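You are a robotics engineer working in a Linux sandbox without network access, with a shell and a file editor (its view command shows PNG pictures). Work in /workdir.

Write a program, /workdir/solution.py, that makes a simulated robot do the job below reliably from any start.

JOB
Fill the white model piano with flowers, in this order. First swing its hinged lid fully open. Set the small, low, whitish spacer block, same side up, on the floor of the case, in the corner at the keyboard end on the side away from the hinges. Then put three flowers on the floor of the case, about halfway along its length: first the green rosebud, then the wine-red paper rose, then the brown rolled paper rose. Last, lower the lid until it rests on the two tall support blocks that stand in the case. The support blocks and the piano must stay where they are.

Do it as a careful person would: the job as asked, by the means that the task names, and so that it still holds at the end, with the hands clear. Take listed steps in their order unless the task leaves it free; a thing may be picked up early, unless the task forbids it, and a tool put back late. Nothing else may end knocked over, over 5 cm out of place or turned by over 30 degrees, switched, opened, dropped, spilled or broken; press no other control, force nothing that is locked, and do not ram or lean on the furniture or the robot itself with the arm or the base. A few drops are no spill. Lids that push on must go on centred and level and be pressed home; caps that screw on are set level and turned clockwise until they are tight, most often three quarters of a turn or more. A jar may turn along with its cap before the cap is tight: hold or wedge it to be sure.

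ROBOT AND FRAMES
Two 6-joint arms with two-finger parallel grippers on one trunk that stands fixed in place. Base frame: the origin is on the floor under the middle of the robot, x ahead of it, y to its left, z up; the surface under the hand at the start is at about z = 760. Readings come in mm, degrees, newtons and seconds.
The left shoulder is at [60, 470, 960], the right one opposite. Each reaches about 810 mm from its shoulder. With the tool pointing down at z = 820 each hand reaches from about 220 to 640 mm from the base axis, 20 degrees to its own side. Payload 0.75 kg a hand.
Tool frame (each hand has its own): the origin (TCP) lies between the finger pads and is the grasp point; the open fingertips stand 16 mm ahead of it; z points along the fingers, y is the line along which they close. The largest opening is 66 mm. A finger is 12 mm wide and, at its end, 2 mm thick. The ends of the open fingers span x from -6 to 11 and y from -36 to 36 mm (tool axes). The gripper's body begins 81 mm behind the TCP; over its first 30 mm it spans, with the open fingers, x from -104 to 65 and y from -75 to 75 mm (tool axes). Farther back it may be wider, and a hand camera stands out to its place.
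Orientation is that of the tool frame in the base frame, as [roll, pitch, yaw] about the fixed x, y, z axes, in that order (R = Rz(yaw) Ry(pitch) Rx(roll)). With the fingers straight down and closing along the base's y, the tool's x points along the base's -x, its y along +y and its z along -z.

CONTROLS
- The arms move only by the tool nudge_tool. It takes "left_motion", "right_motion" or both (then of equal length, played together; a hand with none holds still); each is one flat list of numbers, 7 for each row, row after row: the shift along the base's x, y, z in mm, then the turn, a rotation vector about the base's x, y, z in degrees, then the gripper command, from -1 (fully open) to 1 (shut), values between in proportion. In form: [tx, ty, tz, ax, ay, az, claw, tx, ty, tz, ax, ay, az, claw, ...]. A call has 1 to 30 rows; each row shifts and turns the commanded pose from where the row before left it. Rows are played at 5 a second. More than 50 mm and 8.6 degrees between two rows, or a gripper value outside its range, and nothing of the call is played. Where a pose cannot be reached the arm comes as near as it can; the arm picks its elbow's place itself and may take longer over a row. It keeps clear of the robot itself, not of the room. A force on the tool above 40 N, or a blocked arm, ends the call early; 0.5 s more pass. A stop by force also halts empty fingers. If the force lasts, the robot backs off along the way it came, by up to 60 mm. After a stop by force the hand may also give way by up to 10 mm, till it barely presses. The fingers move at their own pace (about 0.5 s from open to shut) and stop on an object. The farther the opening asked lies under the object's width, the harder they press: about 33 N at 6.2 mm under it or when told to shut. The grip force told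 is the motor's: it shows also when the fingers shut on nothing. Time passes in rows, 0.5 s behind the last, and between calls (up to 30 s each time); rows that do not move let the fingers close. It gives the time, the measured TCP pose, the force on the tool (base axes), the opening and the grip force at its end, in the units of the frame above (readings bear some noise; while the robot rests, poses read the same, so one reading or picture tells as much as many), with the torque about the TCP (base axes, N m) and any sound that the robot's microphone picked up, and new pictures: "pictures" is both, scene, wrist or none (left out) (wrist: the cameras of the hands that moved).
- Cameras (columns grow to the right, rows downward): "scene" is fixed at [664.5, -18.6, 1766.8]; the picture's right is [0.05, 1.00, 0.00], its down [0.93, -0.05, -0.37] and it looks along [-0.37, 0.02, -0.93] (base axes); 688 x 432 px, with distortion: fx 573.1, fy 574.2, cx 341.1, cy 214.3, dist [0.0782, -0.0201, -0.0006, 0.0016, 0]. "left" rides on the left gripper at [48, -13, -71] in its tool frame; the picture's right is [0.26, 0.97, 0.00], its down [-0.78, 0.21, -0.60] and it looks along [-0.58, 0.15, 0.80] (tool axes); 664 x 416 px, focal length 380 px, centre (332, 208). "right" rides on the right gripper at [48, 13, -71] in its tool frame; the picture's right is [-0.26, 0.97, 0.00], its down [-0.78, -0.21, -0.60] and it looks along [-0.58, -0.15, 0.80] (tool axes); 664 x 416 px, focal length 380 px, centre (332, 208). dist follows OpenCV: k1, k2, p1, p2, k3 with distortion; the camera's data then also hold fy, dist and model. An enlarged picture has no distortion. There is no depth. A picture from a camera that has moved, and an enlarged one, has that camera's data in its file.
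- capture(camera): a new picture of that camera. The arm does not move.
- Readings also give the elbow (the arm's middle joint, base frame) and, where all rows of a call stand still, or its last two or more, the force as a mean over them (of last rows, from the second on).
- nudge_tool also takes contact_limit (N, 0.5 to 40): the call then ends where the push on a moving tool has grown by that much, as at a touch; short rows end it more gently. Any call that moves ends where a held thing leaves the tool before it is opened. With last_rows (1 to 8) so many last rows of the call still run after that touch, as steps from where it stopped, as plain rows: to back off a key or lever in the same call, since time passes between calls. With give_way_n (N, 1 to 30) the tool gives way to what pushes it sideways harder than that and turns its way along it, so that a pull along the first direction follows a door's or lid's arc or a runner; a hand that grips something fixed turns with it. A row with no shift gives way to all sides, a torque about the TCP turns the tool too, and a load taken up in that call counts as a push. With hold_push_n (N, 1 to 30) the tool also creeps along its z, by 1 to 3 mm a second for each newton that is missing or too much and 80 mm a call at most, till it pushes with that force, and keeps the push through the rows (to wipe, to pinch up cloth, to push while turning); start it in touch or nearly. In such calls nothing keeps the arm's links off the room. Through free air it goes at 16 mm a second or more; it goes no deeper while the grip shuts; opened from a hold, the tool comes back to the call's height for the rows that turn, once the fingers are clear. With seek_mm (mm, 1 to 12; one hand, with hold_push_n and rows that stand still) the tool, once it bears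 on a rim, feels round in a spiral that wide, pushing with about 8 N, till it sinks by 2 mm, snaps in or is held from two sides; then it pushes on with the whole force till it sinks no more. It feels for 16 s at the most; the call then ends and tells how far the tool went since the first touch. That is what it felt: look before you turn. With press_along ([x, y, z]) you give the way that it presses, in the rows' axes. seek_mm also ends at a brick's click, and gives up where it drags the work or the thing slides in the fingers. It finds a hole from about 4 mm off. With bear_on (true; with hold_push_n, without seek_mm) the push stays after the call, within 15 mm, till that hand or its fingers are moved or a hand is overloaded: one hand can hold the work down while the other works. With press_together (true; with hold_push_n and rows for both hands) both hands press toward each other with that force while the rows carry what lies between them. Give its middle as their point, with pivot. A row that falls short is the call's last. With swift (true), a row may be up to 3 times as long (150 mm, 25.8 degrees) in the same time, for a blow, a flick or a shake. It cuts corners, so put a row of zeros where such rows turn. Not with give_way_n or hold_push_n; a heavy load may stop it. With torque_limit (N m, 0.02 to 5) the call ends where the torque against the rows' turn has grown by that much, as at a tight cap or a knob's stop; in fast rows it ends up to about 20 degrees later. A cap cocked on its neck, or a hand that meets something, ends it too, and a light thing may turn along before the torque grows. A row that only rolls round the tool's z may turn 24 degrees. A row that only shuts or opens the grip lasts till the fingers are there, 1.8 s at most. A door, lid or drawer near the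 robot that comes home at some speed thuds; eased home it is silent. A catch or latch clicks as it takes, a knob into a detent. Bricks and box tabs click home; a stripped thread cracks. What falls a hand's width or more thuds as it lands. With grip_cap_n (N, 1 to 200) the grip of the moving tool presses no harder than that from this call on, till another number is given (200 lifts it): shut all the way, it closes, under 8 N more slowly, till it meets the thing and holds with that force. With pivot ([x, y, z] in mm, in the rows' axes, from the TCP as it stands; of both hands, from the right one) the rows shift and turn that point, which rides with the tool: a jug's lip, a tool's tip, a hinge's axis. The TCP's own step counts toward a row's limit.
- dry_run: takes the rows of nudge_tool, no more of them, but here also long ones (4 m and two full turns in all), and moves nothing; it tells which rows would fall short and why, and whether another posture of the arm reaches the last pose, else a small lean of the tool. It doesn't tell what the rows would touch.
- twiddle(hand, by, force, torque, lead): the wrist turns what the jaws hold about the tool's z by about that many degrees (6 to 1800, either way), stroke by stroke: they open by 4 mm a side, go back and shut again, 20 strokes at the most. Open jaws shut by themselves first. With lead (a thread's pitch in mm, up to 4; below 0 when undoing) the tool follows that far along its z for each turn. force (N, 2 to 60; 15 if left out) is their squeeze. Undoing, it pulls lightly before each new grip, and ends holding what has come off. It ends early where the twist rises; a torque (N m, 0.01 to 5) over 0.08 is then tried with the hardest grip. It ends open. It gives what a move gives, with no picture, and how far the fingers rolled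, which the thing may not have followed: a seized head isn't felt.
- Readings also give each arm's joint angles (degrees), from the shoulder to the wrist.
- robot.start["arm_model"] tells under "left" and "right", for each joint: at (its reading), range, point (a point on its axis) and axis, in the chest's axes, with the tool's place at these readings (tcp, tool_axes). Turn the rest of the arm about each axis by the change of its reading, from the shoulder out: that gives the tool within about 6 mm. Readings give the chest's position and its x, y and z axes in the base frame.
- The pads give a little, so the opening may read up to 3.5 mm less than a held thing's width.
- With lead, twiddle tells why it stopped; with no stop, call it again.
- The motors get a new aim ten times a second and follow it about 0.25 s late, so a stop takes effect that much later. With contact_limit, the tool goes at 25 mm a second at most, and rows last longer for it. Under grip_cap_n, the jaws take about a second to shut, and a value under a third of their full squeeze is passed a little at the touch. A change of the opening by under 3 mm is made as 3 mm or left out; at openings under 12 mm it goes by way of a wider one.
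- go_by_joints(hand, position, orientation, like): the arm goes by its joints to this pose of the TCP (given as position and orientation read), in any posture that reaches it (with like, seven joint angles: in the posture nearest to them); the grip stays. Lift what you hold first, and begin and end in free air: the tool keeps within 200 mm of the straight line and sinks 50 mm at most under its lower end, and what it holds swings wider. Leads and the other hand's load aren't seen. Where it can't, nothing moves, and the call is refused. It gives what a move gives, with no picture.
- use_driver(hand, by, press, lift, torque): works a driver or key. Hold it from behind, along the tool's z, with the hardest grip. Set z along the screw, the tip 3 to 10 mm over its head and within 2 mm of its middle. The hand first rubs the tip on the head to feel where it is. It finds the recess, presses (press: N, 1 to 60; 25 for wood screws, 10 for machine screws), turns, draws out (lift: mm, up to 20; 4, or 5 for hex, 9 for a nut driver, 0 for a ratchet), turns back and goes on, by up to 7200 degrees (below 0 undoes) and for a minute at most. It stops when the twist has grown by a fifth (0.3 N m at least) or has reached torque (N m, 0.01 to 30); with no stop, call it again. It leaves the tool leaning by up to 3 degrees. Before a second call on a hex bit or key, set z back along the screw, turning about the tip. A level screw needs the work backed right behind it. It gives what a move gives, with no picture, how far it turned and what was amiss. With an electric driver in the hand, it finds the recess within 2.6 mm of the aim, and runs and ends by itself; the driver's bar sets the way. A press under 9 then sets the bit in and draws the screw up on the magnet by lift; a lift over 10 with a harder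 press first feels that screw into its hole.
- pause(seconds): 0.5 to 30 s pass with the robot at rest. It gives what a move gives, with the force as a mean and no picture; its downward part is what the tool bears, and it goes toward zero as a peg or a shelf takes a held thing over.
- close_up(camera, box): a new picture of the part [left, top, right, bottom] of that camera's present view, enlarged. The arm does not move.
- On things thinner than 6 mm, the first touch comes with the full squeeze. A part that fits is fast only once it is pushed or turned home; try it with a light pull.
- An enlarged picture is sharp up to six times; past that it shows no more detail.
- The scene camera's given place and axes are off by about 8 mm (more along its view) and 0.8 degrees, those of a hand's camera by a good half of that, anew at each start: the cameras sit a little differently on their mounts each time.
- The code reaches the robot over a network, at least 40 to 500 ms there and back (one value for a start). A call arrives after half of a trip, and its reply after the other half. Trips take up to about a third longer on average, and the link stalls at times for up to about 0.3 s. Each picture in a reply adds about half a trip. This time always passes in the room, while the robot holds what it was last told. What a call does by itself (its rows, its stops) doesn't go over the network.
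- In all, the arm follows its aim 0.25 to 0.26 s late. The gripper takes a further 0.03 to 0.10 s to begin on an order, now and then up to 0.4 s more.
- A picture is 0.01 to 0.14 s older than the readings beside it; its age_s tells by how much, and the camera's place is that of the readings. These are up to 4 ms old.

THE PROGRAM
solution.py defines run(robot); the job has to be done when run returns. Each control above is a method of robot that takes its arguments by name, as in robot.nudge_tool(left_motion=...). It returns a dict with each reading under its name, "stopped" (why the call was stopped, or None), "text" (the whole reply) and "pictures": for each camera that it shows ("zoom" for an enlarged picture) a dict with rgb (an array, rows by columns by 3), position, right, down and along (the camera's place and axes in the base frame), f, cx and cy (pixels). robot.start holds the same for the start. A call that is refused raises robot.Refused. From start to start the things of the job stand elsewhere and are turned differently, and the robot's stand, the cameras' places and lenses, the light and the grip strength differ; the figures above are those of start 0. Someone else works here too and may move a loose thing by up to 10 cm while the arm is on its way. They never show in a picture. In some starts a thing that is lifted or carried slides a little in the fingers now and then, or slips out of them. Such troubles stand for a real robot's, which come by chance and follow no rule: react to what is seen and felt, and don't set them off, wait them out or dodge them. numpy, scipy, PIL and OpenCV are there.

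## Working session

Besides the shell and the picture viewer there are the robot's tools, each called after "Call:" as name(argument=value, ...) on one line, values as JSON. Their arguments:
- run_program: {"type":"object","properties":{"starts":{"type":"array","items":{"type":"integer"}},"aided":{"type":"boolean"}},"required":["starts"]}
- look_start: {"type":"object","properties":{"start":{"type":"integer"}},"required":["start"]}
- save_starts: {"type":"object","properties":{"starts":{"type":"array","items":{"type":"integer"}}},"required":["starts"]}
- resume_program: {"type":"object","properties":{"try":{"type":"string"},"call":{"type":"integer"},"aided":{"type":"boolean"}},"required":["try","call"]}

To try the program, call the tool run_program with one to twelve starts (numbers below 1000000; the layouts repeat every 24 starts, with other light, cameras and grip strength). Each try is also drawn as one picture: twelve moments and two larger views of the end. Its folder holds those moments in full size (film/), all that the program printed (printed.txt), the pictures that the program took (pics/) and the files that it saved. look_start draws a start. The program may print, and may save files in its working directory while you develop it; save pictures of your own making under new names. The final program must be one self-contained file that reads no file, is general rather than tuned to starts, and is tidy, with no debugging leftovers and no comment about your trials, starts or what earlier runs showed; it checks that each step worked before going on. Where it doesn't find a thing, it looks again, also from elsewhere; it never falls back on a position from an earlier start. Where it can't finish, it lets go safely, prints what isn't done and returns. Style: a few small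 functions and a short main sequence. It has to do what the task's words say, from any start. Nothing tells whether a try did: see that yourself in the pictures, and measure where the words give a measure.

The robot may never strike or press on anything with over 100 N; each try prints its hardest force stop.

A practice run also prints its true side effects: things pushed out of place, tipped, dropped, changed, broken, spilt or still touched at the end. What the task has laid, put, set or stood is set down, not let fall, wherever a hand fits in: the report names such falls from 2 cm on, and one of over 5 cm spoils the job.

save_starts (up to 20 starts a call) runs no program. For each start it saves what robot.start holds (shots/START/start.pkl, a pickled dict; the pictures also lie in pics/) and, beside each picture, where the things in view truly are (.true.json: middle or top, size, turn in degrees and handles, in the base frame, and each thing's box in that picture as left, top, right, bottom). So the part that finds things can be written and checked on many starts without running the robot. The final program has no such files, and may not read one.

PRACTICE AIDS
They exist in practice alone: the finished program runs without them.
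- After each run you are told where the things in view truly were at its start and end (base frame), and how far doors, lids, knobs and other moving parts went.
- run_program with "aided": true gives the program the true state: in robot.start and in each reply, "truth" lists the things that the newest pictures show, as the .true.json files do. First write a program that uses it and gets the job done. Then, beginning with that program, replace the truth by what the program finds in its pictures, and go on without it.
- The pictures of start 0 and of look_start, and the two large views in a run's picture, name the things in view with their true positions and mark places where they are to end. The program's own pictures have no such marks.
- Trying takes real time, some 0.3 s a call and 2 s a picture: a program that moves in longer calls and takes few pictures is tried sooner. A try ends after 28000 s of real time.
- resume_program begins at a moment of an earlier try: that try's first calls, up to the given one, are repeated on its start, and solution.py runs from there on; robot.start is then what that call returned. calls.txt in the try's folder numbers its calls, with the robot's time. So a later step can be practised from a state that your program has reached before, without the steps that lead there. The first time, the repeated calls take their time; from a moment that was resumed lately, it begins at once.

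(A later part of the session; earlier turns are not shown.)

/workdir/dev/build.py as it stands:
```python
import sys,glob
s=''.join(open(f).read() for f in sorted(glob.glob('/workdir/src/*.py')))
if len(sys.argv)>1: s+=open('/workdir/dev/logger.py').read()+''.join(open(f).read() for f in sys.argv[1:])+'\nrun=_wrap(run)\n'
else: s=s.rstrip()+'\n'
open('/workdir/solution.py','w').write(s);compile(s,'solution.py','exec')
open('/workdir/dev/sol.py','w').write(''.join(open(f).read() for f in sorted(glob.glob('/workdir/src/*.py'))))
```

```bash
cd /workdir && cat src/60_job.py
```

```text
# ---------------------------------------------------------------- the job

# What a hand holds: its kind, the hand's lean, how far off the planned grasp it closed, and where it may go.
Load = namedtuple("Load", "kind lean offset feet")


class Job:
    """The robot with what it knows of the piano, the lid and the things."""

    def __init__(self, robot):
        self.robot, self.scene = robot, None
        self.main, self.helper = self.arms = Arm(robot, "right"), Arm(robot, "left")
        self.lid, self.things, self.refuted, self.views = LID_SHUT, {}, [], []
        self.lid_in_hand = self.troubled = False

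    # ------------------------------------------------------------ moving

    def obstacles(self, but=()):
        return np.vstack([piano_points(self.lid), self.scene.base_place + STAND @ self.scene.base_axes.T,
                          *[thing_points(thing) for thing in self.things.values() if thing.kind not in but]])

    def travel(self, arm, pose):
        goal = arm.solve(*pose)
        if goal is None:
            raise Trouble(f"the {arm.side} arm cannot reach its goal")
        self.views = []
        arm.follow(plan_route(arm, self.obstacles([arm.load.kind] if arm.load else ()), goal))

    def park(self, but=None):
        for arm in self.arms:
            if arm is not but and np.abs(arm.joints - arm.rest).max() > 0.1:
                self.travel(arm, arm.pose(arm.rest))

    def viewpoint(self, arm, spot, distance, twist=0):
        """A free pose from which the hand's camera shows the spot, or None."""
        yaw, points = np.degrees(np.arctan2(*(arm.shoulder - spot)[1::-1])) + twist, self.obstacles()
        for lean in (0, 15, 30, 45):
            pose = drawn_back((spot, hand_axes(yaw, lean)), distance)
            if arm.reaches(pose) and arm.clearance(points, arm.solve(*pose), WIDEST) > 25:
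                return pose
        return None

    def use(self, arm):
        """Make way for this arm. The first time, look at the table from several poses,
        to learn the arm's errors and its camera's place."""
        self.park(but=arm)
        if arm.calibrated:
            return
        views, spot = [arm.view_at(arm.first_joints)], np.array((165, 30, 0) if arm is self.main else (-200, -100, 0))
        arm.learn(views[0], arm.first_joints)
        for distance, twist in ((200, 0), (160, -45), (130, 40), (230, 70), (220, -70), (110, 0)):
            pose = self.viewpoint(arm, spot, distance, twist)
            if pose:
                self.travel(arm, pose)
                views.append(arm.look())
            if len(arm.sightings) >= 3 and arm.find_mount(views):
                arm.calibrated = True
                return
        raise Trouble(f"the {arm.side} hand does not find its own pose")

    # ------------------------------------------------------------ looking

    def survey(self):
        for arm in self.arms:
            arm.follow(swing(arm.joints, arm.rest))
        self.scene = Scene(self.robot)
        for arm in self.arms:
            arm.enter(self.scene)
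        self.scene.level([arm.view_at(arm.first_joints) for arm in self.arms])
        self.helper, self.main = sorted(self.arms, key=lambda arm: arm.shoulder[0])
        self.views = list(self.scene.tiles)
        for kind in KINDS:
            self.look_for(kind, self.spots())

    def spots(self):
        """Feet so close together that a look round each covers the table and the open case."""
        table = at_height(np.mgrid[-390:271:60, -210:211:60].reshape(2, -1).T, 0)
        case = at_height(np.mgrid[-45:76:60, -60:121:60].reshape(2, -1).T, FLOOR)
        return [*table[self.scene.top.holds(table * 0.85)], *(case if self.lid > 60 else ())]

    def match(self, view, kind, foot):
        """What is most like the thing near this foot: (likeness, Thing).
        It counts for less where a close look has shown nothing before."""
        def visible(points):
            over_ground = foot[2] > 0 or self.scene.top.holds(view.locate(view.project(points), 0))
            return in_sight(view, points, self.lid) & over_ground

        likeness, thing = (find_block if kind is SPACER else find_flower)(view, kind, foot, 32, visible)
        for error in self.refuted if thing else ():
            likeness *= 0.75 if error.kind is kind and np.linalg.norm(error.foot - thing.foot) < 15 else 1
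        return likeness, thing

    def scene_view(self, foot):
        """A close-up, taken since the arms last moved, with as much round the foot as the camera sees."""
        around = foot + at_height(45 * square_grid(1), 0)
        around = around[self.scene.whole.shows(around)]
        for view in self.views:
            if view.shows(around).all():
                return view
        self.views.append(self.scene.look_at(foot))
        return self.views[-1]

    def look_for(self, kind, feet, least=0.55, view=None):
        """Look for a thing round these feet, in this view or with the scene camera, and note where it is."""
        likeness, thing = max((self.match(view or self.scene_view(foot), kind, foot) for foot in feet),
                              key=lambda pair: pair[0])
        if likeness > least:
            self.things[kind] = thing
        return likeness > least

    def lookouts(self, kind):
        """The hands' free poses over the table, as (arm, pose, the cells that it shows)."""
        points = self.obstacles()
        for arm, spot, yaw in product(self.arms, self.spots(), range(0, 360, 45)):
            for pose in (spot + 70 * UP, hand_axes(yaw, 10)), (spot + 130 * UP, hand_axes(yaw, -15)):
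                if arm.reaches(pose) and arm.clearance(points, arm.solve(*pose), WIDEST) > 20:
                    yield arm, pose, coverage(arm.view_at(arm.solve(*pose)), kind, self.lid)

    def look_by_hand(self, kind):
        """Look for a thing with the hands' cameras: first near its last place, where the scene camera cannot see."""
        last = self.things[kind].foot if kind in self.things else np.zeros(3)
        odds = self.scene.top.holds(SEARCH_CELLS) / (1 + (np.linalg.norm(SEARCH_CELLS - last, axis=3) / 110) ** 6)
        odds[coverage(self.scene.whole, kind, self.lid, by_hand=False)] /= 100
        lookouts = list(self.lookouts(kind))
        for _ in range(10):
            arm, pose, shown = lookouts.pop(np.argmax([odds[shown].sum() for _, _, shown in lookouts]))
            odds[shown] /= 10
            self.use(arm)
            arm.opening = WIDEST
            self.travel(arm, pose)
            view = arm.look()
            if self.look_for(kind, [f for f in self.spots() if np.linalg.norm(f - view.place) < 300], 0.6, view):
                return True
        return False

    def find(self, kind):
        """Look where the things are now; for this one everywhere, if it is not where it was."""
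        self.park()
        there = [thing.kind for thing in list(self.things.values()) if self.look_for(thing.kind, [thing.foot], 0.4)]
        if not (kind in there or self.look_for(kind, self.spots()) or self.look_by_hand(kind)):
            raise Trouble(f"the {kind.name} was not found")
        return self.things[kind]

    # ------------------------------------------------------------ carrying

    def close_in(self, arm, kind, feet):
        """Bring the open hand before the thing and look at it from there. Returns the grasp."""
        for _ in range(3):
            thing = self.things[kind]
            grasp = plan_grasp(arm, self.obstacles([kind]), thing, feet)
            if not grasp:
                raise Trouble(f"the {arm.side} hand has no room to take the {kind.name}")
            arm.opening = grasp.opening
            self.travel(arm, drawn_back(grasp.pose, HOVER))
            view = arm.look()
            likeness, seen = self.match(view, kind, thing.foot)
            if likeness < 0.35:
                break
            shift = seen.foot - thing.foot
            twist = (seen.yaw - thing.yaw + 45) % 90 - 45 if kind is SPACER else 0
            if np.linalg.norm(shift) < 8 and abs(twist) < 8:
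                ray = unit(thing.foot - view.place)
                foot = grasp.foot + at_height(shift - ray * (shift @ ray), 0)
                return grasp._replace(pose=holding(kind, foot, grasp.yaw + twist, grasp.lean))
            self.things[kind] = seen
        self.refuted.append(self.things[kind])
        raise Trouble(f"the {kind.name} is not where it was")

    def take(self, arm, kind, feet):
        grasp = self.close_in(arm, kind, feet)
        arm.grasps.append((kind, grasp.lean))
        arm.settle(drawn_back(grasp.pose, 28), 2.5)
        arm.slide(drawn_back(grasp.pose, 1), step=6)
        arm.settle(grasp.pose, 1.3)
        offset = (arm.pose()[0] - grasp.pose[0]) @ grasp.pose[1] * (1, 0, 1)
        arm.load = Load(kind, grasp.lean, offset, feet)
        if kind.squeeze:
            arm.grip(*[0] * 10, grip_cap_n=kind.squeeze)
        else:
            arm.pinch(breadth(kind, grasp.yaw - self.things[kind].yaw), grasp.pose)
        arm.slide(*way_out(grasp), step=6)
        arm.check_load()

    def set_down(self, arm, feet):
        kind, lean, offset, _ = arm.load
        points = self.obstacles([kind])
        release = best_release(arm, points, kind, feet, lean, arm.width + kind.parting)
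        if not release or release.room < -4:
            raise Trouble(f"there is no room to set the {kind.name} down")
        above = raised(release.pose, RISE if release.foot[2] else 20)
        for stop in [*way_round(arm, points, above), above]:
            self.travel(arm, stop)
            arm.look()
            arm.check_load()
        pose = release.pose[0] + above[1] @ offset + UP, above[1]
        arm.settle((at_height(pose[0], above[0][2]), pose[1]), 2)
        arm.slide(raised(pose, 6), step=6)
        arm.settle(raised(pose, 6), 1.5)
        arm.slide(pose, step=3)
        self.release(arm, Thing(kind, release.foot, release.yaw))

    def carry(self, arm, kind, feet):
        self.take(arm, kind, feet)
        self.set_down(arm, feet)

    def release(self, arm, thing):
        self.things[thing.kind] = thing
        arm.let_go()
        arm.slide(raised(arm.pose(), HOVER), step=7)

    def bare_feet(self, near, but):
        """Free places on the table, the nearest first."""
        feet, points = at_height(np.mgrid[-300:260:10, -200:150:5].reshape(2, -1).T, 0), self.obstacles([but])
        feet = feet[(self.scene.top.bare_round(feet) > 24) & ~inside(CASE, feet)]
        for foot in sorted(feet, key=lambda foot: np.linalg.norm(foot - near)):
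            apart = [np.linalg.norm(thing.foot - foot) for thing in self.things.values() if thing.kind is not but]
            if room_beside(points, foot) > 29 and min(apart, default=99) > 55:
                yield foot

    def at_hand(self, thing):
        """Whether the scene camera will show the thing, and the main hand have room for it."""
        points = np.vstack([self.obstacles(KINDS[:KINDS.index(thing.kind) + 1]), piano_points(LID_OPEN)])
        grasps = [best_grasp(self.main, points, thing, lean, 20) for lean in (25, -25)]
        return (any(grasp and grasp.room > 1.5 * AMPLE for grasp in grasps)
                and in_sight(self.scene.whole, thing.foot + at_height(12 * square_grid(1), 8), LID_SHUT).all())

    def bring_near(self, kind):
        """Set a thing down anew on the table, where the main hand can take it well."""
        thing, points = self.things[kind], self.obstacles([kind])
        for arm in (self.helper, self.main) if behind(thing.foot) else (self.main, self.helper):
            self.use(arm)
            feet = (foot for foot in self.bare_feet(thing.foot, kind) if foot[0] > 0
                    and np.linalg.norm(foot - arm.shoulder) < 730 and self.at_hand(thing._replace(foot=foot)))
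            for foot in islice(feet, 0, 200, 2):
                if plan_grasp(arm, points, thing, [foot], room=5):
                    return self.carry(arm, kind, [foot])
        raise Trouble(f"no hand reaches the {kind.name}")

    def gather(self):
        """While the lid is still down and out of the way, fetch what lies behind the piano."""
        for kind in KINDS:
            if behind(self.find(kind).foot):
                self.bring_near(kind)

    def goal_for(self, kind):
        """Feet as near to its goal as can be to which the main hand can carry the thing; or None."""
        for step, room in ((4, 1), (9, 1), (4, -1.5), (14, -1.5)):
            if plan_grasp(self.main, self.obstacles([kind]), self.things[kind], goal_feet(kind, step), room):
                return goal_feet(kind, step)
        return None

    def put(self, kind):
        for _ in range(3):
            if in_place(self.find(kind)):
                return
            self.use(self.main)
            feet = self.goal_for(kind)
            if feet:
                self.carry(self.main, kind, feet)
            else:
                self.bring_near(kind)
        raise Trouble(f"the {kind.name} is not in its place")

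    def review(self):
        for kind in KINDS:
            self.put(kind)

    # ------------------------------------------------------------ the lid

    def see_lid(self):
        self.park()
        angle = lid_angle_in(self.scene.look_at((-20, 0, RIM + 40), 0.8))
        self.lid = LID_OPEN if angle > LID_OPEN - 2.5 else LID_SHUT if angle < LID_SHUT + 10 else angle
        return self.lid

    def swing_lid(self, goal):
        if self.see_lid() == goal:
            return
        arm = self.helper
        self.use(arm)
        pose = round_lid(self.lid, 7)
        arm.grip(LID_JAWS, grip_cap_n=200)
        self.travel(arm, drawn_back(pose, HOVER))
        arm.settle(drawn_back(pose, 35), 2)
        arm.slide(pose, step=7)
        self.guide_lid(self.lid, goal)
        if self.see_lid() != goal:
            raise Trouble(f"the lid stands at {self.lid:.0f} degrees, not at {goal:.0f}")

    def guide_lid(self, start, goal):
        """With the lid between the fingers, ease it to the goal and leave it there."""
        arm, end = self.helper, min(goal, LID_OPEN - 2)
        self.lid_in_hand = True
        arm.slide(*[round_lid(end + (start - end) * rest ** 1.5) for rest in np.linspace(1, 0, 52)])
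        self.lid = goal
        arm.slide(round_lid(goal, 7), step=1.5)
        arm.slide(drawn_back(round_lid(goal, 7), HOVER), step=6)
        self.lid_in_hand = False

    # ------------------------------------------------------------ troubles

    def free_hand(self, arm):
        """After a trouble: set down what is held or lean the lid open, and draw the hand back."""
        place, axes = arm.pose()
        if arm.load and arm.holds():
            feet = arm.load.feet or list(islice(self.bare_feet(at_height(place, 0), arm.load.kind), 0, 200, 20))
            arm.load = arm.load._replace(feet=None)
            self.set_down(arm, feet)
        elif arm.load:
            self.release(arm, Thing(arm.load.kind, at_height(place, FLOOR if inside(CASE, place) else 0), 0))
        elif self.lid_in_hand and arm is self.helper:
            self.guide_lid(best((-np.linalg.norm(round_lid(angle)[0] - place), angle)
                                for angle in np.arange(LID_SHUT, LID_OPEN)), LID_OPEN)
        elif place[2] < 150:
            arm.slide(drawn_back((place, axes), 30))

    def attempt(self, step, tries=8):
        """Do a step, and again with freed hands after each trouble. Returns whether it worked."""
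        for _ in range(tries):
            try:
                for arm in self.arms if self.troubled and self.scene else ():
                    self.free_hand(arm)
                self.troubled = False
                step()
                return True
            except (Trouble, self.robot.Refused) as trouble:
                print("Trouble:", trouble)
                self.troubled = True
        return False


def run(robot):
    job = Job(robot)
    steps = [("find the piano", job.survey),
             ("bring the things within reach", job.gather),
             ("open the lid", partial(job.swing_lid, LID_OPEN)),
             *[(f"set the {kind.name} in the case", partial(job.put, kind)) for kind in KINDS],
             ("see that all lie in their places", job.review),
             ("lower the lid", partial(job.swing_lid, LID_SHUT))]
    while steps and job.attempt(steps[0][1]):
        steps.pop(0)
    if job.scene:
        job.attempt(job.park, 4)
    if steps:
        print("Not done:", "; ".join(name for name, _ in steps))
```

```bash
cd /workdir && python3 dev/build.py && grep -n "truth\|open(" solution.py | head; tail -5 solution.py
```

```text
        steps.pop(0)
    if job.scene:
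        job.attempt(job.park, 4)
    if steps:
        print("Not done:", "; ".join(name for name, _ in steps))
```

Call:
run_program(starts=[200,201,202,203,204,205,206,207,208,209,210,211])

```text
start 200: the program ran to its end; ended at 815 s after 408 calls; force stops 0; side effects: rose rolled was dropped, not set down; rolled paper rose was let fall 10 cm into its place; picture: runs/053_start200/film.png
truly, at the start (base frame, mm): piano lid middle [499.0, -68.0, 873.0], turned to 11.9 degrees (shut 12.0, open 96.0); low spacer block middle [424.0, -210.0, 768.0], turned -27.0 degrees; green rosebud middle [319.0, -76.0, 773.0], turned 101.0 degrees; piano case top [513.0, -57.0, 835.0], turned -135.0 degrees; wine-red paper rose middle [380.0, -134.0, 774.0], turned 143.0 degrees; rolled paper rose middle [570.0, 167.0, 768.0], turned -153.0 degrees; tall support block middle [445.0, -38.0, 853.0], turned -135.0 degrees; tall support block middle [530.0, -124.0, 853.0], turned -135.0 degrees; model piano middle [488.0, -78.0, 808.0], turned -135.0 degrees; sanding block middle [530.0, -361.0, 775.0], turned -45.0 degrees
truly, at the end (base frame, mm): piano lid middle [551.0, -17.0, 923.0], turned to 96.0 degrees (shut 12.0, open 96.0); low spacer block middle [420.0, -69.0, 843.0], turned -135.0 degrees; piano case front corner top [415.0, -68.0, 835.0], turned -135.0 degrees; green rosebud middle [499.0, -39.0, 848.0], turned 106.0 degrees; piano case top [513.0, -57.0, 835.0], turned -135.0 degrees; wine-red paper rose middle [527.0, -68.0, 849.0], turned 149.0 degrees; rolled paper rose middle [523.0, -117.0, 770.0], turned -150.0 degrees; piece of cream muslin middle [449.0, -721.0, 860.0], its own corners [[473.0, -599.0, 861.0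], [329.0, -734.0, 861.0], [422.0, -838.0, 861.0], [566.0, -703.0, 861.0]], 100% lying open; sanding block middle [530.0, -361.0, 775.0], turned -45.0 degrees; sponge middle [647.0, -484.0, 776.0]; tall support block middle [530.0, -124.0, 853.0], turned -135.0 degrees
truly, parts that move: piano lid turns from 12 (shut) to 96 (open) degrees: 11.9 at the start, 11.9 to 96 on the way, 96 at the end
Trouble: the rolled paper rose is not where it was
Trouble: the right arm was stopped: stopped in row 4 (right hand): the held thing left the tool; the commanded pose is now the measured one
Trouble: the rolled paper rose is not where it was
Trouble: the rolled paper rose is not where it was
Trouble: no hand reaches the rolled paper rose
Trouble: the rolled paper rose is not where it was
Trouble: no hand reaches the rolled paper rose
Trouble: no hand reaches the rolled paper rose
Trouble: no hand reaches the rolled paper rose
Not done: set the rolled paper rose in the case; see that all lie in their places; lower the lid

start 201: the program ran to its end; ended at 462 s after 234 calls; force stops 0; side effects: none; picture: runs/053_start201/film.png
truly, at the start (base frame, mm): piano lid middle [499.0, -68.0, 873.0], turned to 11.9 degrees (shut 12.0, open 96.0); low spacer block middle [447.0, -194.0, 768.0], turned -173.0 degrees; piano case front corner top [415.0, -68.0, 835.0], turned -135.0 degrees; green rosebud middle [330.0, -97.0, 773.0], turned -113.0 degrees; piano case top [513.0, -57.0, 835.0], turned -135.0 degrees; wine-red paper rose middle [374.0, -156.0, 774.0], turned 115.0 degrees; rolled paper rose middle [624.0, 184.0, 768.0], turned -47.0 degrees; tall support block middle [530.0, -124.0, 853.0], turned -135.0 degrees; model piano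 middle [488.0, -78.0, 808.0], turned -135.0 degrees
truly, at the end (base frame, mm): piano lid middle [499.0, -68.0, 873.0], turned to 11.9 degrees (shut 12.0, open 96.0); piano case top [513.0, -57.0, 835.0], turned -135.0 degrees; rolled paper rose middle [485.0, -72.0, 843.0], turned -88.0 degrees; sanding block middle [530.0, -361.0, 775.0], turned -45.0 degrees; piece of cream muslin middle [449.0, -721.0, 860.0], its own corners [[473.0, -599.0, 861.0], [329.0, -734.0, 861.0], [422.0, -838.0, 861.0], [566.0, -703.0, 861.0]], 100% lying open; sponge middle [647.0, -484.0, 776.0]
truly, parts that move: piano lid turns from 12 (shut) to 96 (open) degrees: 11.9 at the start, 11.9 to 96 on the way, 11.9 at the end

start 202: the program ran to its end; ended at 605 s after 297 calls; force stops 0; side effects: none; picture: runs/053_start202/film.png
truly, at the start (base frame, mm): piano lid middle [499.0, -68.0, 873.0], turned to 11.9 degrees (shut 12.0, open 96.0); low spacer block middle [445.0, -198.0, 768.0], turned -105.0 degrees; piano case front corner top [415.0, -68.0, 835.0], turned -135.0 degrees; green rosebud middle [289.0, -70.0, 773.0], turned -79.0 degrees; piano case top [513.0, -57.0, 835.0], turned -135.0 degrees; wine-red paper rose middle [368.0, -141.0, 774.0], turned -21.0 degrees; rolled paper rose middle [549.0, 187.0, 768.0], turned 19.0 degrees; tall support block middle [530.0, -124.0, 853.0], turned -135.0 degrees; model piano middle [488.0, -78.0, 808.0], turned -135.0 degrees; sanding block middle [530.0, -361.0, 775.0], turned -45.0 degrees
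truly, at the end (base frame, mm): piano lid middle [499.0, -68.0, 873.0], turned to 11.9 degrees (shut 12.0, open 96.0); piano case top [513.0, -57.0, 835.0], turned -135.0 degrees; rolled paper rose middle [484.0, -70.0, 843.0], turned -22.0 degrees; sanding block middle [530.0, -361.0, 775.0], turned -45.0 degrees; piece of cream muslin middle [449.0, -721.0, 860.0], its own corners [[473.0, -599.0, 861.0], [329.0, -734.0, 861.0], [422.0, -838.0, 861.0], [566.0, -703.0, 861.0]], 100% lying open; sponge middle [647.0, -484.0, 776.0]
truly, parts that move: piano lid turns from 12 (shut) to 96 (open) degrees: 11.9 at the start, 11.9 to 96 on the way, 11.9 at the end
Trouble: the rolled paper rose is not where it was

start 203: the program ran to its end; ended at 432 s after 230 calls; force stops 0; side effects: none; picture: runs/053_start203/film.png
truly, at the start (base frame, mm): piano lid middle [499.0, -68.0, 873.0], turned to 11.9 degrees (shut 12.0, open 96.0); low spacer block middle [450.0, -194.0, 768.0], turned -173.0 degrees; piano case front corner top [415.0, -68.0, 835.0], turned -135.0 degrees; green rosebud middle [302.0, -59.0, 773.0], turned 165.0 degrees; piano case top [513.0, -57.0, 835.0], turned -135.0 degrees; wine-red paper rose middle [366.0, -166.0, 774.0], turned -114.0 degrees; rolled paper rose middle [516.0, 143.0, 768.0], turned -20.0 degrees; tall support block middle [530.0, -124.0, 853.0], turned -135.0 degrees; model piano middle [488.0, -78.0, 808.0], turned -135.0 degrees
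truly, at the end (base frame, mm): piano lid middle [499.0, -68.0, 873.0], turned to 11.9 degrees (shut 12.0, open 96.0); green rosebud middle [506.0, -36.0, 848.0], turned -54.0 degrees; piano case top [513.0, -57.0, 835.0], turned -135.0 degrees; rolled paper rose middle [487.0, -72.0, 843.0], turned 150.0 degrees; sanding block middle [530.0, -361.0, 775.0], turned -45.0 degrees; piece of cream muslin middle [449.0, -721.0, 860.0], its own corners [[473.0, -599.0, 861.0], [329.0, -734.0, 861.0], [422.0, -838.0, 861.0], [566.0, -703.0, 861.0]], 100% lying open; tall support block middle [530.0, -124.0, 853.0], turned -135.0 degrees; sponge middle [647.0, -484.0, 776.0]
truly, parts that move: piano lid turns from 12 (shut) to 96 (open) degrees: 11.9 at the start, 11.9 to 96 on the way, 11.9 at the end

start 204: the program ran to its end; ended at 99 s after 33 calls; force stops 0; side effects: none; picture: runs/053_start204/film.png
truly, at the start (base frame, mm): piano lid middle [499.0, -68.0, 873.0], turned to 11.9 degrees (shut 12.0, open 96.0); low spacer block middle [373.0, -131.0, 768.0], turned -86.0 degrees; green rosebud middle [313.0, -61.0, 773.0], turned -33.0 degrees; piano case top [513.0, -57.0, 835.0], turned -135.0 degrees; wine-red paper rose middle [404.0, -191.0, 774.0], turned -153.0 degrees; rolled paper rose middle [580.0, 34.0, 768.0], turned 156.0 degrees; tall support block middle [445.0, -38.0, 853.0], turned -135.0 degrees; tall support block middle [530.0, -124.0, 853.0], turned -135.0 degrees; model piano middle [488.0, -78.0, 808.0], turned -135.0 degrees; sanding block middle [530.0, -361.0, 775.0], turned -45.0 degrees
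truly, at the end (base frame, mm): piano lid middle [499.0, -68.0, 873.0], turned to 11.9 degrees (shut 12.0, open 96.0); low spacer block middle [373.0, -131.0, 768.0], turned -86.0 degrees; green rosebud middle [313.0, -61.0, 773.0], turned -33.0 degrees; piano case top [513.0, -57.0, 835.0], turned -135.0 degrees; wine-red paper rose middle [404.0, -191.0, 774.0], turned -153.0 degrees; rolled paper rose middle [616.0, -10.0, 768.0], turned 155.0 degrees; sanding block middle [530.0, -361.0, 775.0], turned -45.0 degrees; piece of cream muslin middle [449.0, -721.0, 860.0], its own corners [[473.0, -599.0, 861.0], [329.0, -734.0, 861.0], [422.0, -838.0, 861.0], [566.0, -703.0, 861.0]], 100% lying open; sponge middle [647.0, -484.0, 776.0]
truly, parts that move: piano lid turns from 12 (shut) to 96 (open) degrees: 11.9 at the start, 11.9 to 11.9 on the way, 11.9 at the end
Trouble: the left hand has no room to take the rolled paper rose
Trouble: no hand reaches the rolled paper rose
Trouble: no hand reaches the rolled paper rose
Trouble: no hand reaches the rolled paper rose
Trouble: no hand reaches the rolled paper rose
Trouble: no hand reaches the rolled paper rose
Trouble: no hand reaches the rolled paper rose
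Trouble: no hand reaches the rolled paper rose
Not done: bring the things within reach; open the lid; set the spacer block in the case; set the green rosebud in the case; set the wine-red paper rose in the case; set the rolled paper rose in the case; see that all lie in their places; lower the lid

start 205: the program ran to its end; ended at 482 s after 219 calls; force stops 0; side effects: none; picture: runs/053_start205/film.png
truly, at the start (base frame, mm): piano lid middle [499.0, -68.0, 873.0], turned to 11.9 degrees (shut 12.0, open 96.0); low spacer block middle [434.0, -204.0, 768.0], turned -72.0 degrees; piano case front corner top [415.0, -68.0, 835.0], turned -135.0 degrees; green rosebud middle [330.0, -89.0, 773.0], turned 175.0 degrees; piano case top [513.0, -57.0, 835.0], turned -135.0 degrees; wine-red paper rose middle [380.0, -134.0, 774.0], turned 150.0 degrees; rolled paper rose middle [484.0, 109.0, 768.0], turned -99.0 degrees; tall support block middle [530.0, -124.0, 853.0], turned -135.0 degrees; model piano middle [488.0, -78.0, 808.0], turned -135.0 degrees
truly, at the end (base frame, mm): piano lid middle [499.0, -68.0, 873.0], turned to 11.9 degrees (shut 12.0, open 96.0); piano case top [513.0, -57.0, 835.0], turned -135.0 degrees; rolled paper rose middle [484.0, -74.0, 843.0], turned 25.0 degrees; sanding block middle [530.0, -361.0, 775.0], turned -45.0 degrees; piece of cream muslin middle [449.0, -721.0, 860.0], its own corners [[473.0, -599.0, 861.0], [329.0, -734.0, 861.0], [422.0, -838.0, 861.0], [566.0, -703.0, 861.0]], 100% lying open; tall support block middle [530.0, -124.0, 853.0], turned -135.0 degrees; sponge middle [647.0, -484.0, 776.0]
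truly, parts that move: piano lid turns from 12 (shut) to 96 (open) degrees: 11.9 at the start, 11.9 to 96 on the way, 11.9 at the end

start 206: the program ran to its end; ended at 451 s after 206 calls; force stops 0; side effects: none; picture: runs/053_start206/film.png
truly, at the start (base frame, mm): piano lid middle [499.0, -68.0, 873.0], turned to 11.9 degrees (shut 12.0, open 96.0); low spacer block middle [465.0, -206.0, 768.0], turned -31.0 degrees; piano case front corner top [415.0, -68.0, 835.0], turned -135.0 degrees; green rosebud middle [368.0, -124.0, 773.0], turned -21.0 degrees; piano case top [513.0, -57.0, 835.0], turned -135.0 degrees; wine-red paper rose middle [398.0, -182.0, 774.0], turned 32.0 degrees; rolled paper rose middle [549.0, 114.0, 768.0], turned 155.0 degrees; tall support block middle [445.0, -38.0, 853.0], turned -135.0 degrees; model piano middle [488.0, -78.0, 808.0], turned -135.0 degrees; sanding block middle [530.0, -361.0, 775.0], turned -45.0 degrees
truly, at the end (base frame, mm): piano lid middle [499.0, -68.0, 873.0], turned to 11.9 degrees (shut 12.0, open 96.0); piano case top [513.0, -57.0, 835.0], turned -135.0 degrees; rolled paper rose middle [481.0, -69.0, 843.0], turned -18.0 degrees; sanding block middle [530.0, -361.0, 775.0], turned -45.0 degrees; piece of cream muslin middle [449.0, -721.0, 860.0], its own corners [[473.0, -599.0, 861.0], [329.0, -734.0, 861.0], [422.0, -838.0, 861.0], [566.0, -703.0, 861.0]], 100% lying open; tall support block middle [530.0, -124.0, 853.0], turned -135.0 degrees; sponge middle [647.0, -484.0, 776.0]
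truly, parts that move: piano lid turns from 12 (shut) to 96 (open) degrees: 11.9 at the start, 11.9 to 96 on the way, 11.9 at the end
Trouble: the right hand does not get to its goal

start 207: the program ran to its end; ended at 406 s after 210 calls; force stops 0; side effects: none; picture: runs/053_start207/film.png
truly, at the start (base frame, mm): piano lid middle [499.0, -68.0, 873.0], turned to 11.9 degrees (shut 12.0, open 96.0); low spacer block middle [409.0, -147.0, 768.0], turned -61.0 degrees; piano case front corner top [415.0, -68.0, 835.0], turned -135.0 degrees; green rosebud middle [303.0, -29.0, 773.0], turned -125.0 degrees; piano case top [513.0, -57.0, 835.0], turned -135.0 degrees; wine-red paper rose middle [324.0, -89.0, 774.0], turned 157.0 degrees; rolled paper rose middle [489.0, 101.0, 768.0], turned 82.0 degrees; tall support block middle [530.0, -124.0, 853.0], turned -135.0 degrees; model piano middle [488.0, -78.0, 808.0], turned -135.0 degrees; sanding block middle [530.0, -361.0, 775.0], turned -45.0 degrees
truly, at the end (base frame, mm): piano lid middle [499.0, -68.0, 873.0], turned to 11.9 degrees (shut 12.0, open 96.0); green rosebud middle [498.0, -41.0, 848.0], turned 9.0 degrees; piano case top [513.0, -57.0, 835.0], turned -135.0 degrees; rolled paper rose middle [481.0, -68.0, 843.0], turned -128.0 degrees; piece of cream muslin middle [449.0, -721.0, 860.0], its own corners [[473.0, -599.0, 861.0], [329.0, -734.0, 861.0], [422.0, -838.0, 861.0], [566.0, -703.0, 861.0]], 100% lying open; sanding block middle [530.0, -361.0, 775.0], turned -45.0 degrees; sponge middle [647.0, -484.0, 776.0]
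truly, parts that move: piano lid turns from 12 (shut) to 96 (open) degrees: 11.9 at the start, 11.9 to 96 on the way, 11.9 at the end
Trouble: the spacer block is not where it was

start 208: the program ran to its end; ended at 438 s after 222 calls; force stops 0; side effects: none; picture: runs/053_start208/film.png
truly, at the start (base frame, mm): piano lid middle [499.0, -68.0, 873.0], turned to 11.9 degrees (shut 12.0, open 96.0); low spacer block middle [375.0, -151.0, 768.0], turned -31.0 degrees; piano case front corner top [415.0, -68.0, 835.0], turned -135.0 degrees; green rosebud middle [310.0, -25.0, 773.0], turned 15.0 degrees; piano case top [513.0, -57.0, 835.0], turned -135.0 degrees; wine-red paper rose middle [342.0, -110.0, 774.0], turned 142.0 degrees; rolled paper rose middle [600.0, 172.0, 768.0], turned 123.0 degrees; tall support block middle [530.0, -124.0, 853.0], turned -135.0 degrees; model piano middle [488.0, -78.0, 808.0], turned -135.0 degrees
truly, at the end (base frame, mm): piano lid middle [499.0, -68.0, 873.0], turned to 11.9 degrees (shut 12.0, open 96.0); low spacer block middle [422.0, -66.0, 843.0], turned -39.0 degrees; green rosebud middle [499.0, -39.0, 848.0], turned 155.0 degrees; piano case top [513.0, -57.0, 835.0], turned -135.0 degrees; wine-red paper rose middle [521.0, -78.0, 849.0], turned -164.0 degrees; rolled paper rose middle [480.0, -68.0, 843.0], turned 75.0 degrees; sanding block middle [530.0, -361.0, 775.0], turned -45.0 degrees; piece of cream muslin middle [449.0, -721.0, 860.0], its own corners [[473.0, -599.0, 861.0], [329.0, -734.0, 861.0], [422.0, -838.0, 861.0], [566.0, -703.0, 861.0]], 100% lying open; sponge middle [647.0, -484.0, 776.0]
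truly, parts that move: piano lid turns from 12 (shut) to 96 (open) degrees: 11.9 at the start, 11.9 to 96 on the way, 11.9 at the end

start 209: the program ran to its end; ended at 488 s after 244 calls; force stops 0; side effects: none; picture: runs/053_start209/film.png
truly, at the start (base frame, mm): piano lid middle [499.0, -68.0, 873.0], turned to 11.9 degrees (shut 12.0, open 96.0); low spacer block middle [454.0, -206.0, 768.0], turned 153.0 degrees; piano case front corner top [415.0, -68.0, 835.0], turned -135.0 degrees; green rosebud middle [351.0, -127.0, 773.0], turned -127.0 degrees; piano case top [513.0, -57.0, 835.0], turned -135.0 degrees; wine-red paper rose middle [402.0, -163.0, 774.0], turned 76.0 degrees; rolled paper rose middle [438.0, 85.0, 768.0], turned -179.0 degrees; tall support block middle [530.0, -124.0, 853.0], turned -135.0 degrees; model piano middle [488.0, -78.0, 808.0], turned -135.0 degrees; sanding block middle [530.0, -361.0, 775.0], turned -45.0 degrees
truly, at the end (base frame, mm): piano lid middle [499.0, -68.0, 873.0], turned to 11.9 degrees (shut 12.0, open 96.0); piano case top [513.0, -57.0, 835.0], turned -135.0 degrees; rolled paper rose middle [488.0, -72.0, 843.0], turned -126.0 degrees; piece of cream muslin middle [449.0, -721.0, 860.0], its own corners [[473.0, -599.0, 861.0], [329.0, -734.0, 861.0], [422.0, -838.0, 861.0], [566.0, -703.0, 861.0]], 100% lying open; sanding block middle [530.0, -361.0, 775.0], turned -45.0 degrees; sponge middle [647.0, -484.0, 776.0]
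truly, parts that move: piano lid turns from 12 (shut) to 96 (open) degrees: 11.9 at the start, 11.9 to 96 on the way, 11.9 at the end

start 210: the program ran to its end; ended at 496 s after 269 calls; force stops 0; side effects: none; picture: runs/053_start210/film.png
truly, at the start (base frame, mm): piano lid middle [499.0, -68.0, 873.0], turned to 11.9 degrees (shut 12.0, open 96.0); low spacer block middle [444.0, -185.0, 768.0], turned 27.0 degrees; piano case front corner top [415.0, -68.0, 835.0], turned -135.0 degrees; green rosebud middle [311.0, -24.0, 773.0], turned -125.0 degrees; piano case top [513.0, -57.0, 835.0], turned -135.0 degrees; wine-red paper rose middle [359.0, -154.0, 774.0], turned 131.0 degrees; rolled paper rose middle [503.0, 159.0, 768.0], turned -149.0 degrees; tall support block middle [530.0, -124.0, 853.0], turned -135.0 degrees; model piano middle [488.0, -78.0, 808.0], turned -135.0 degrees; sanding block middle [530.0, -361.0, 775.0], turned -45.0 degrees
truly, at the end (base frame, mm): piano lid middle [499.0, -68.0, 873.0], turned to 11.9 degrees (shut 12.0, open 96.0); piano case top [513.0, -57.0, 835.0], turned -135.0 degrees; rolled paper rose middle [486.0, -73.0, 843.0], turned 32.0 degrees; piece of cream muslin middle [449.0, -721.0, 860.0], its own corners [[473.0, -599.0, 861.0], [329.0, -734.0, 861.0], [422.0, -838.0, 861.0], [566.0, -703.0, 861.0]], 100% lying open; sanding block middle [530.0, -361.0, 775.0], turned -45.0 degrees; sponge middle [647.0, -484.0, 776.0]
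truly, parts that move: piano lid turns from 12 (shut) to 96 (open) degrees: 11.9 at the start, 11.9 to 96 on the way, 11.9 at the end
Trouble: the spacer block is not where it was

start 211: the program ran to its end; ended at 595 s after 403 calls; force stops 0; side effects: none; picture: runs/053_start211/film.png
truly, at the start (base frame, mm): piano lid middle [499.0, -68.0, 873.0], turned to 11.9 degrees (shut 12.0, open 96.0); low spacer block middle [441.0, -212.0, 768.0], turned -1.0 degrees; piano case front corner top [415.0, -68.0, 835.0], turned -135.0 degrees; green rosebud middle [350.0, -114.0, 773.0], turned 119.0 degrees; piano case top [513.0, -57.0, 835.0], turned -135.0 degrees; wine-red paper rose middle [381.0, -158.0, 774.0], turned 45.0 degrees; rolled paper rose middle [494.0, 76.0, 768.0], turned -28.0 degrees; model piano middle [488.0, -78.0, 808.0], turned -135.0 degrees; sanding block middle [530.0, -361.0, 775.0], turned -45.0 degrees
truly, at the end (base frame, mm): piano lid middle [499.0, -68.0, 873.0], turned to 11.9 degrees (shut 12.0, open 96.0); piano case top [513.0, -57.0, 835.0], turned -135.0 degrees; rolled paper rose middle [484.0, -73.0, 843.0], turned 115.0 degrees; piece of cream muslin middle [449.0, -721.0, 860.0], its own corners [[473.0, -599.0, 861.0], [329.0, -734.0, 861.0], [422.0, -838.0, 861.0], [566.0, -703.0, 861.0]], 100% lying open; sanding block middle [530.0, -361.0, 775.0], turned -45.0 degrees; sponge middle [647.0, -484.0, 776.0]
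truly, parts that move: piano lid turns from 12 (shut) to 96 (open) degrees: 11.9 at the start, 11.9 to 96 on the way, 11.9 at the end
Trouble: the wine-red paper rose is not in the right hand
```

```bash
cd /workdir; ls runs/053_start200 runs/053_start200/pics | head -80; wc runs/053_start200/calls.txt; head -5 runs/053_start200/calls.txt | cut -c1-300
```

```text
runs/053_start200:
calls.txt
film
film.png
pics
printed.txt
solution.py

runs/053_start200/pics:
000_left.json
000_left.png
000_right.json
000_right.png
000_scene.json
000_scene.png
004_scene.json
004_scene.png
005_zoom.json
005_zoom.png
006_zoom.json
006_zoom.png
007_zoom.json
007_zoom.png
008_zoom.json
008_zoom.png
009_zoom.json
009_zoom.png
010_zoom.json
010_zoom.png
011_zoom.json
011_zoom.png
012_zoom.json
012_zoom.png
013_zoom.json
013_zoom.png
014_zoom.json
014_zoom.png
016_zoom.json
016_zoom.png
017_zoom.json
017_zoom.png
018_zoom.json
018_zoom.png
019_zoom.json
019_zoom.png
020_zoom.json
020_zoom.png
021_zoom.json
021_zoom.png
023_zoom.json
023_zoom.png
024_zoom.json
024_zoom.png
025_zoom.json
025_zoom.png
026_zoom.json
026_zoom.png
027_zoom.json
027_zoom.png
028_zoom.json
028_zoom.png
029_zoom.json
029_zoom.png
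030_zoom.json
030_zoom.png
031_zoom.json
031_zoom.png
032_zoom.json
032_zoom.png
034_zoom.json
034_zoom.png
035_zoom.json
035_zoom.png
036_zoom.json
036_zoom.png
037_zoom.json
037_zoom.png
038_zoom.json
038_zoom.png
039_zoom.json
 408 1632 8849 runs/053_start200/calls.txt
1 3.0 s nudge_tool
2 7.3 s nudge_tool
3 7.4 s capture
4 8.5 s close_up
5 9.1 s close_up
```

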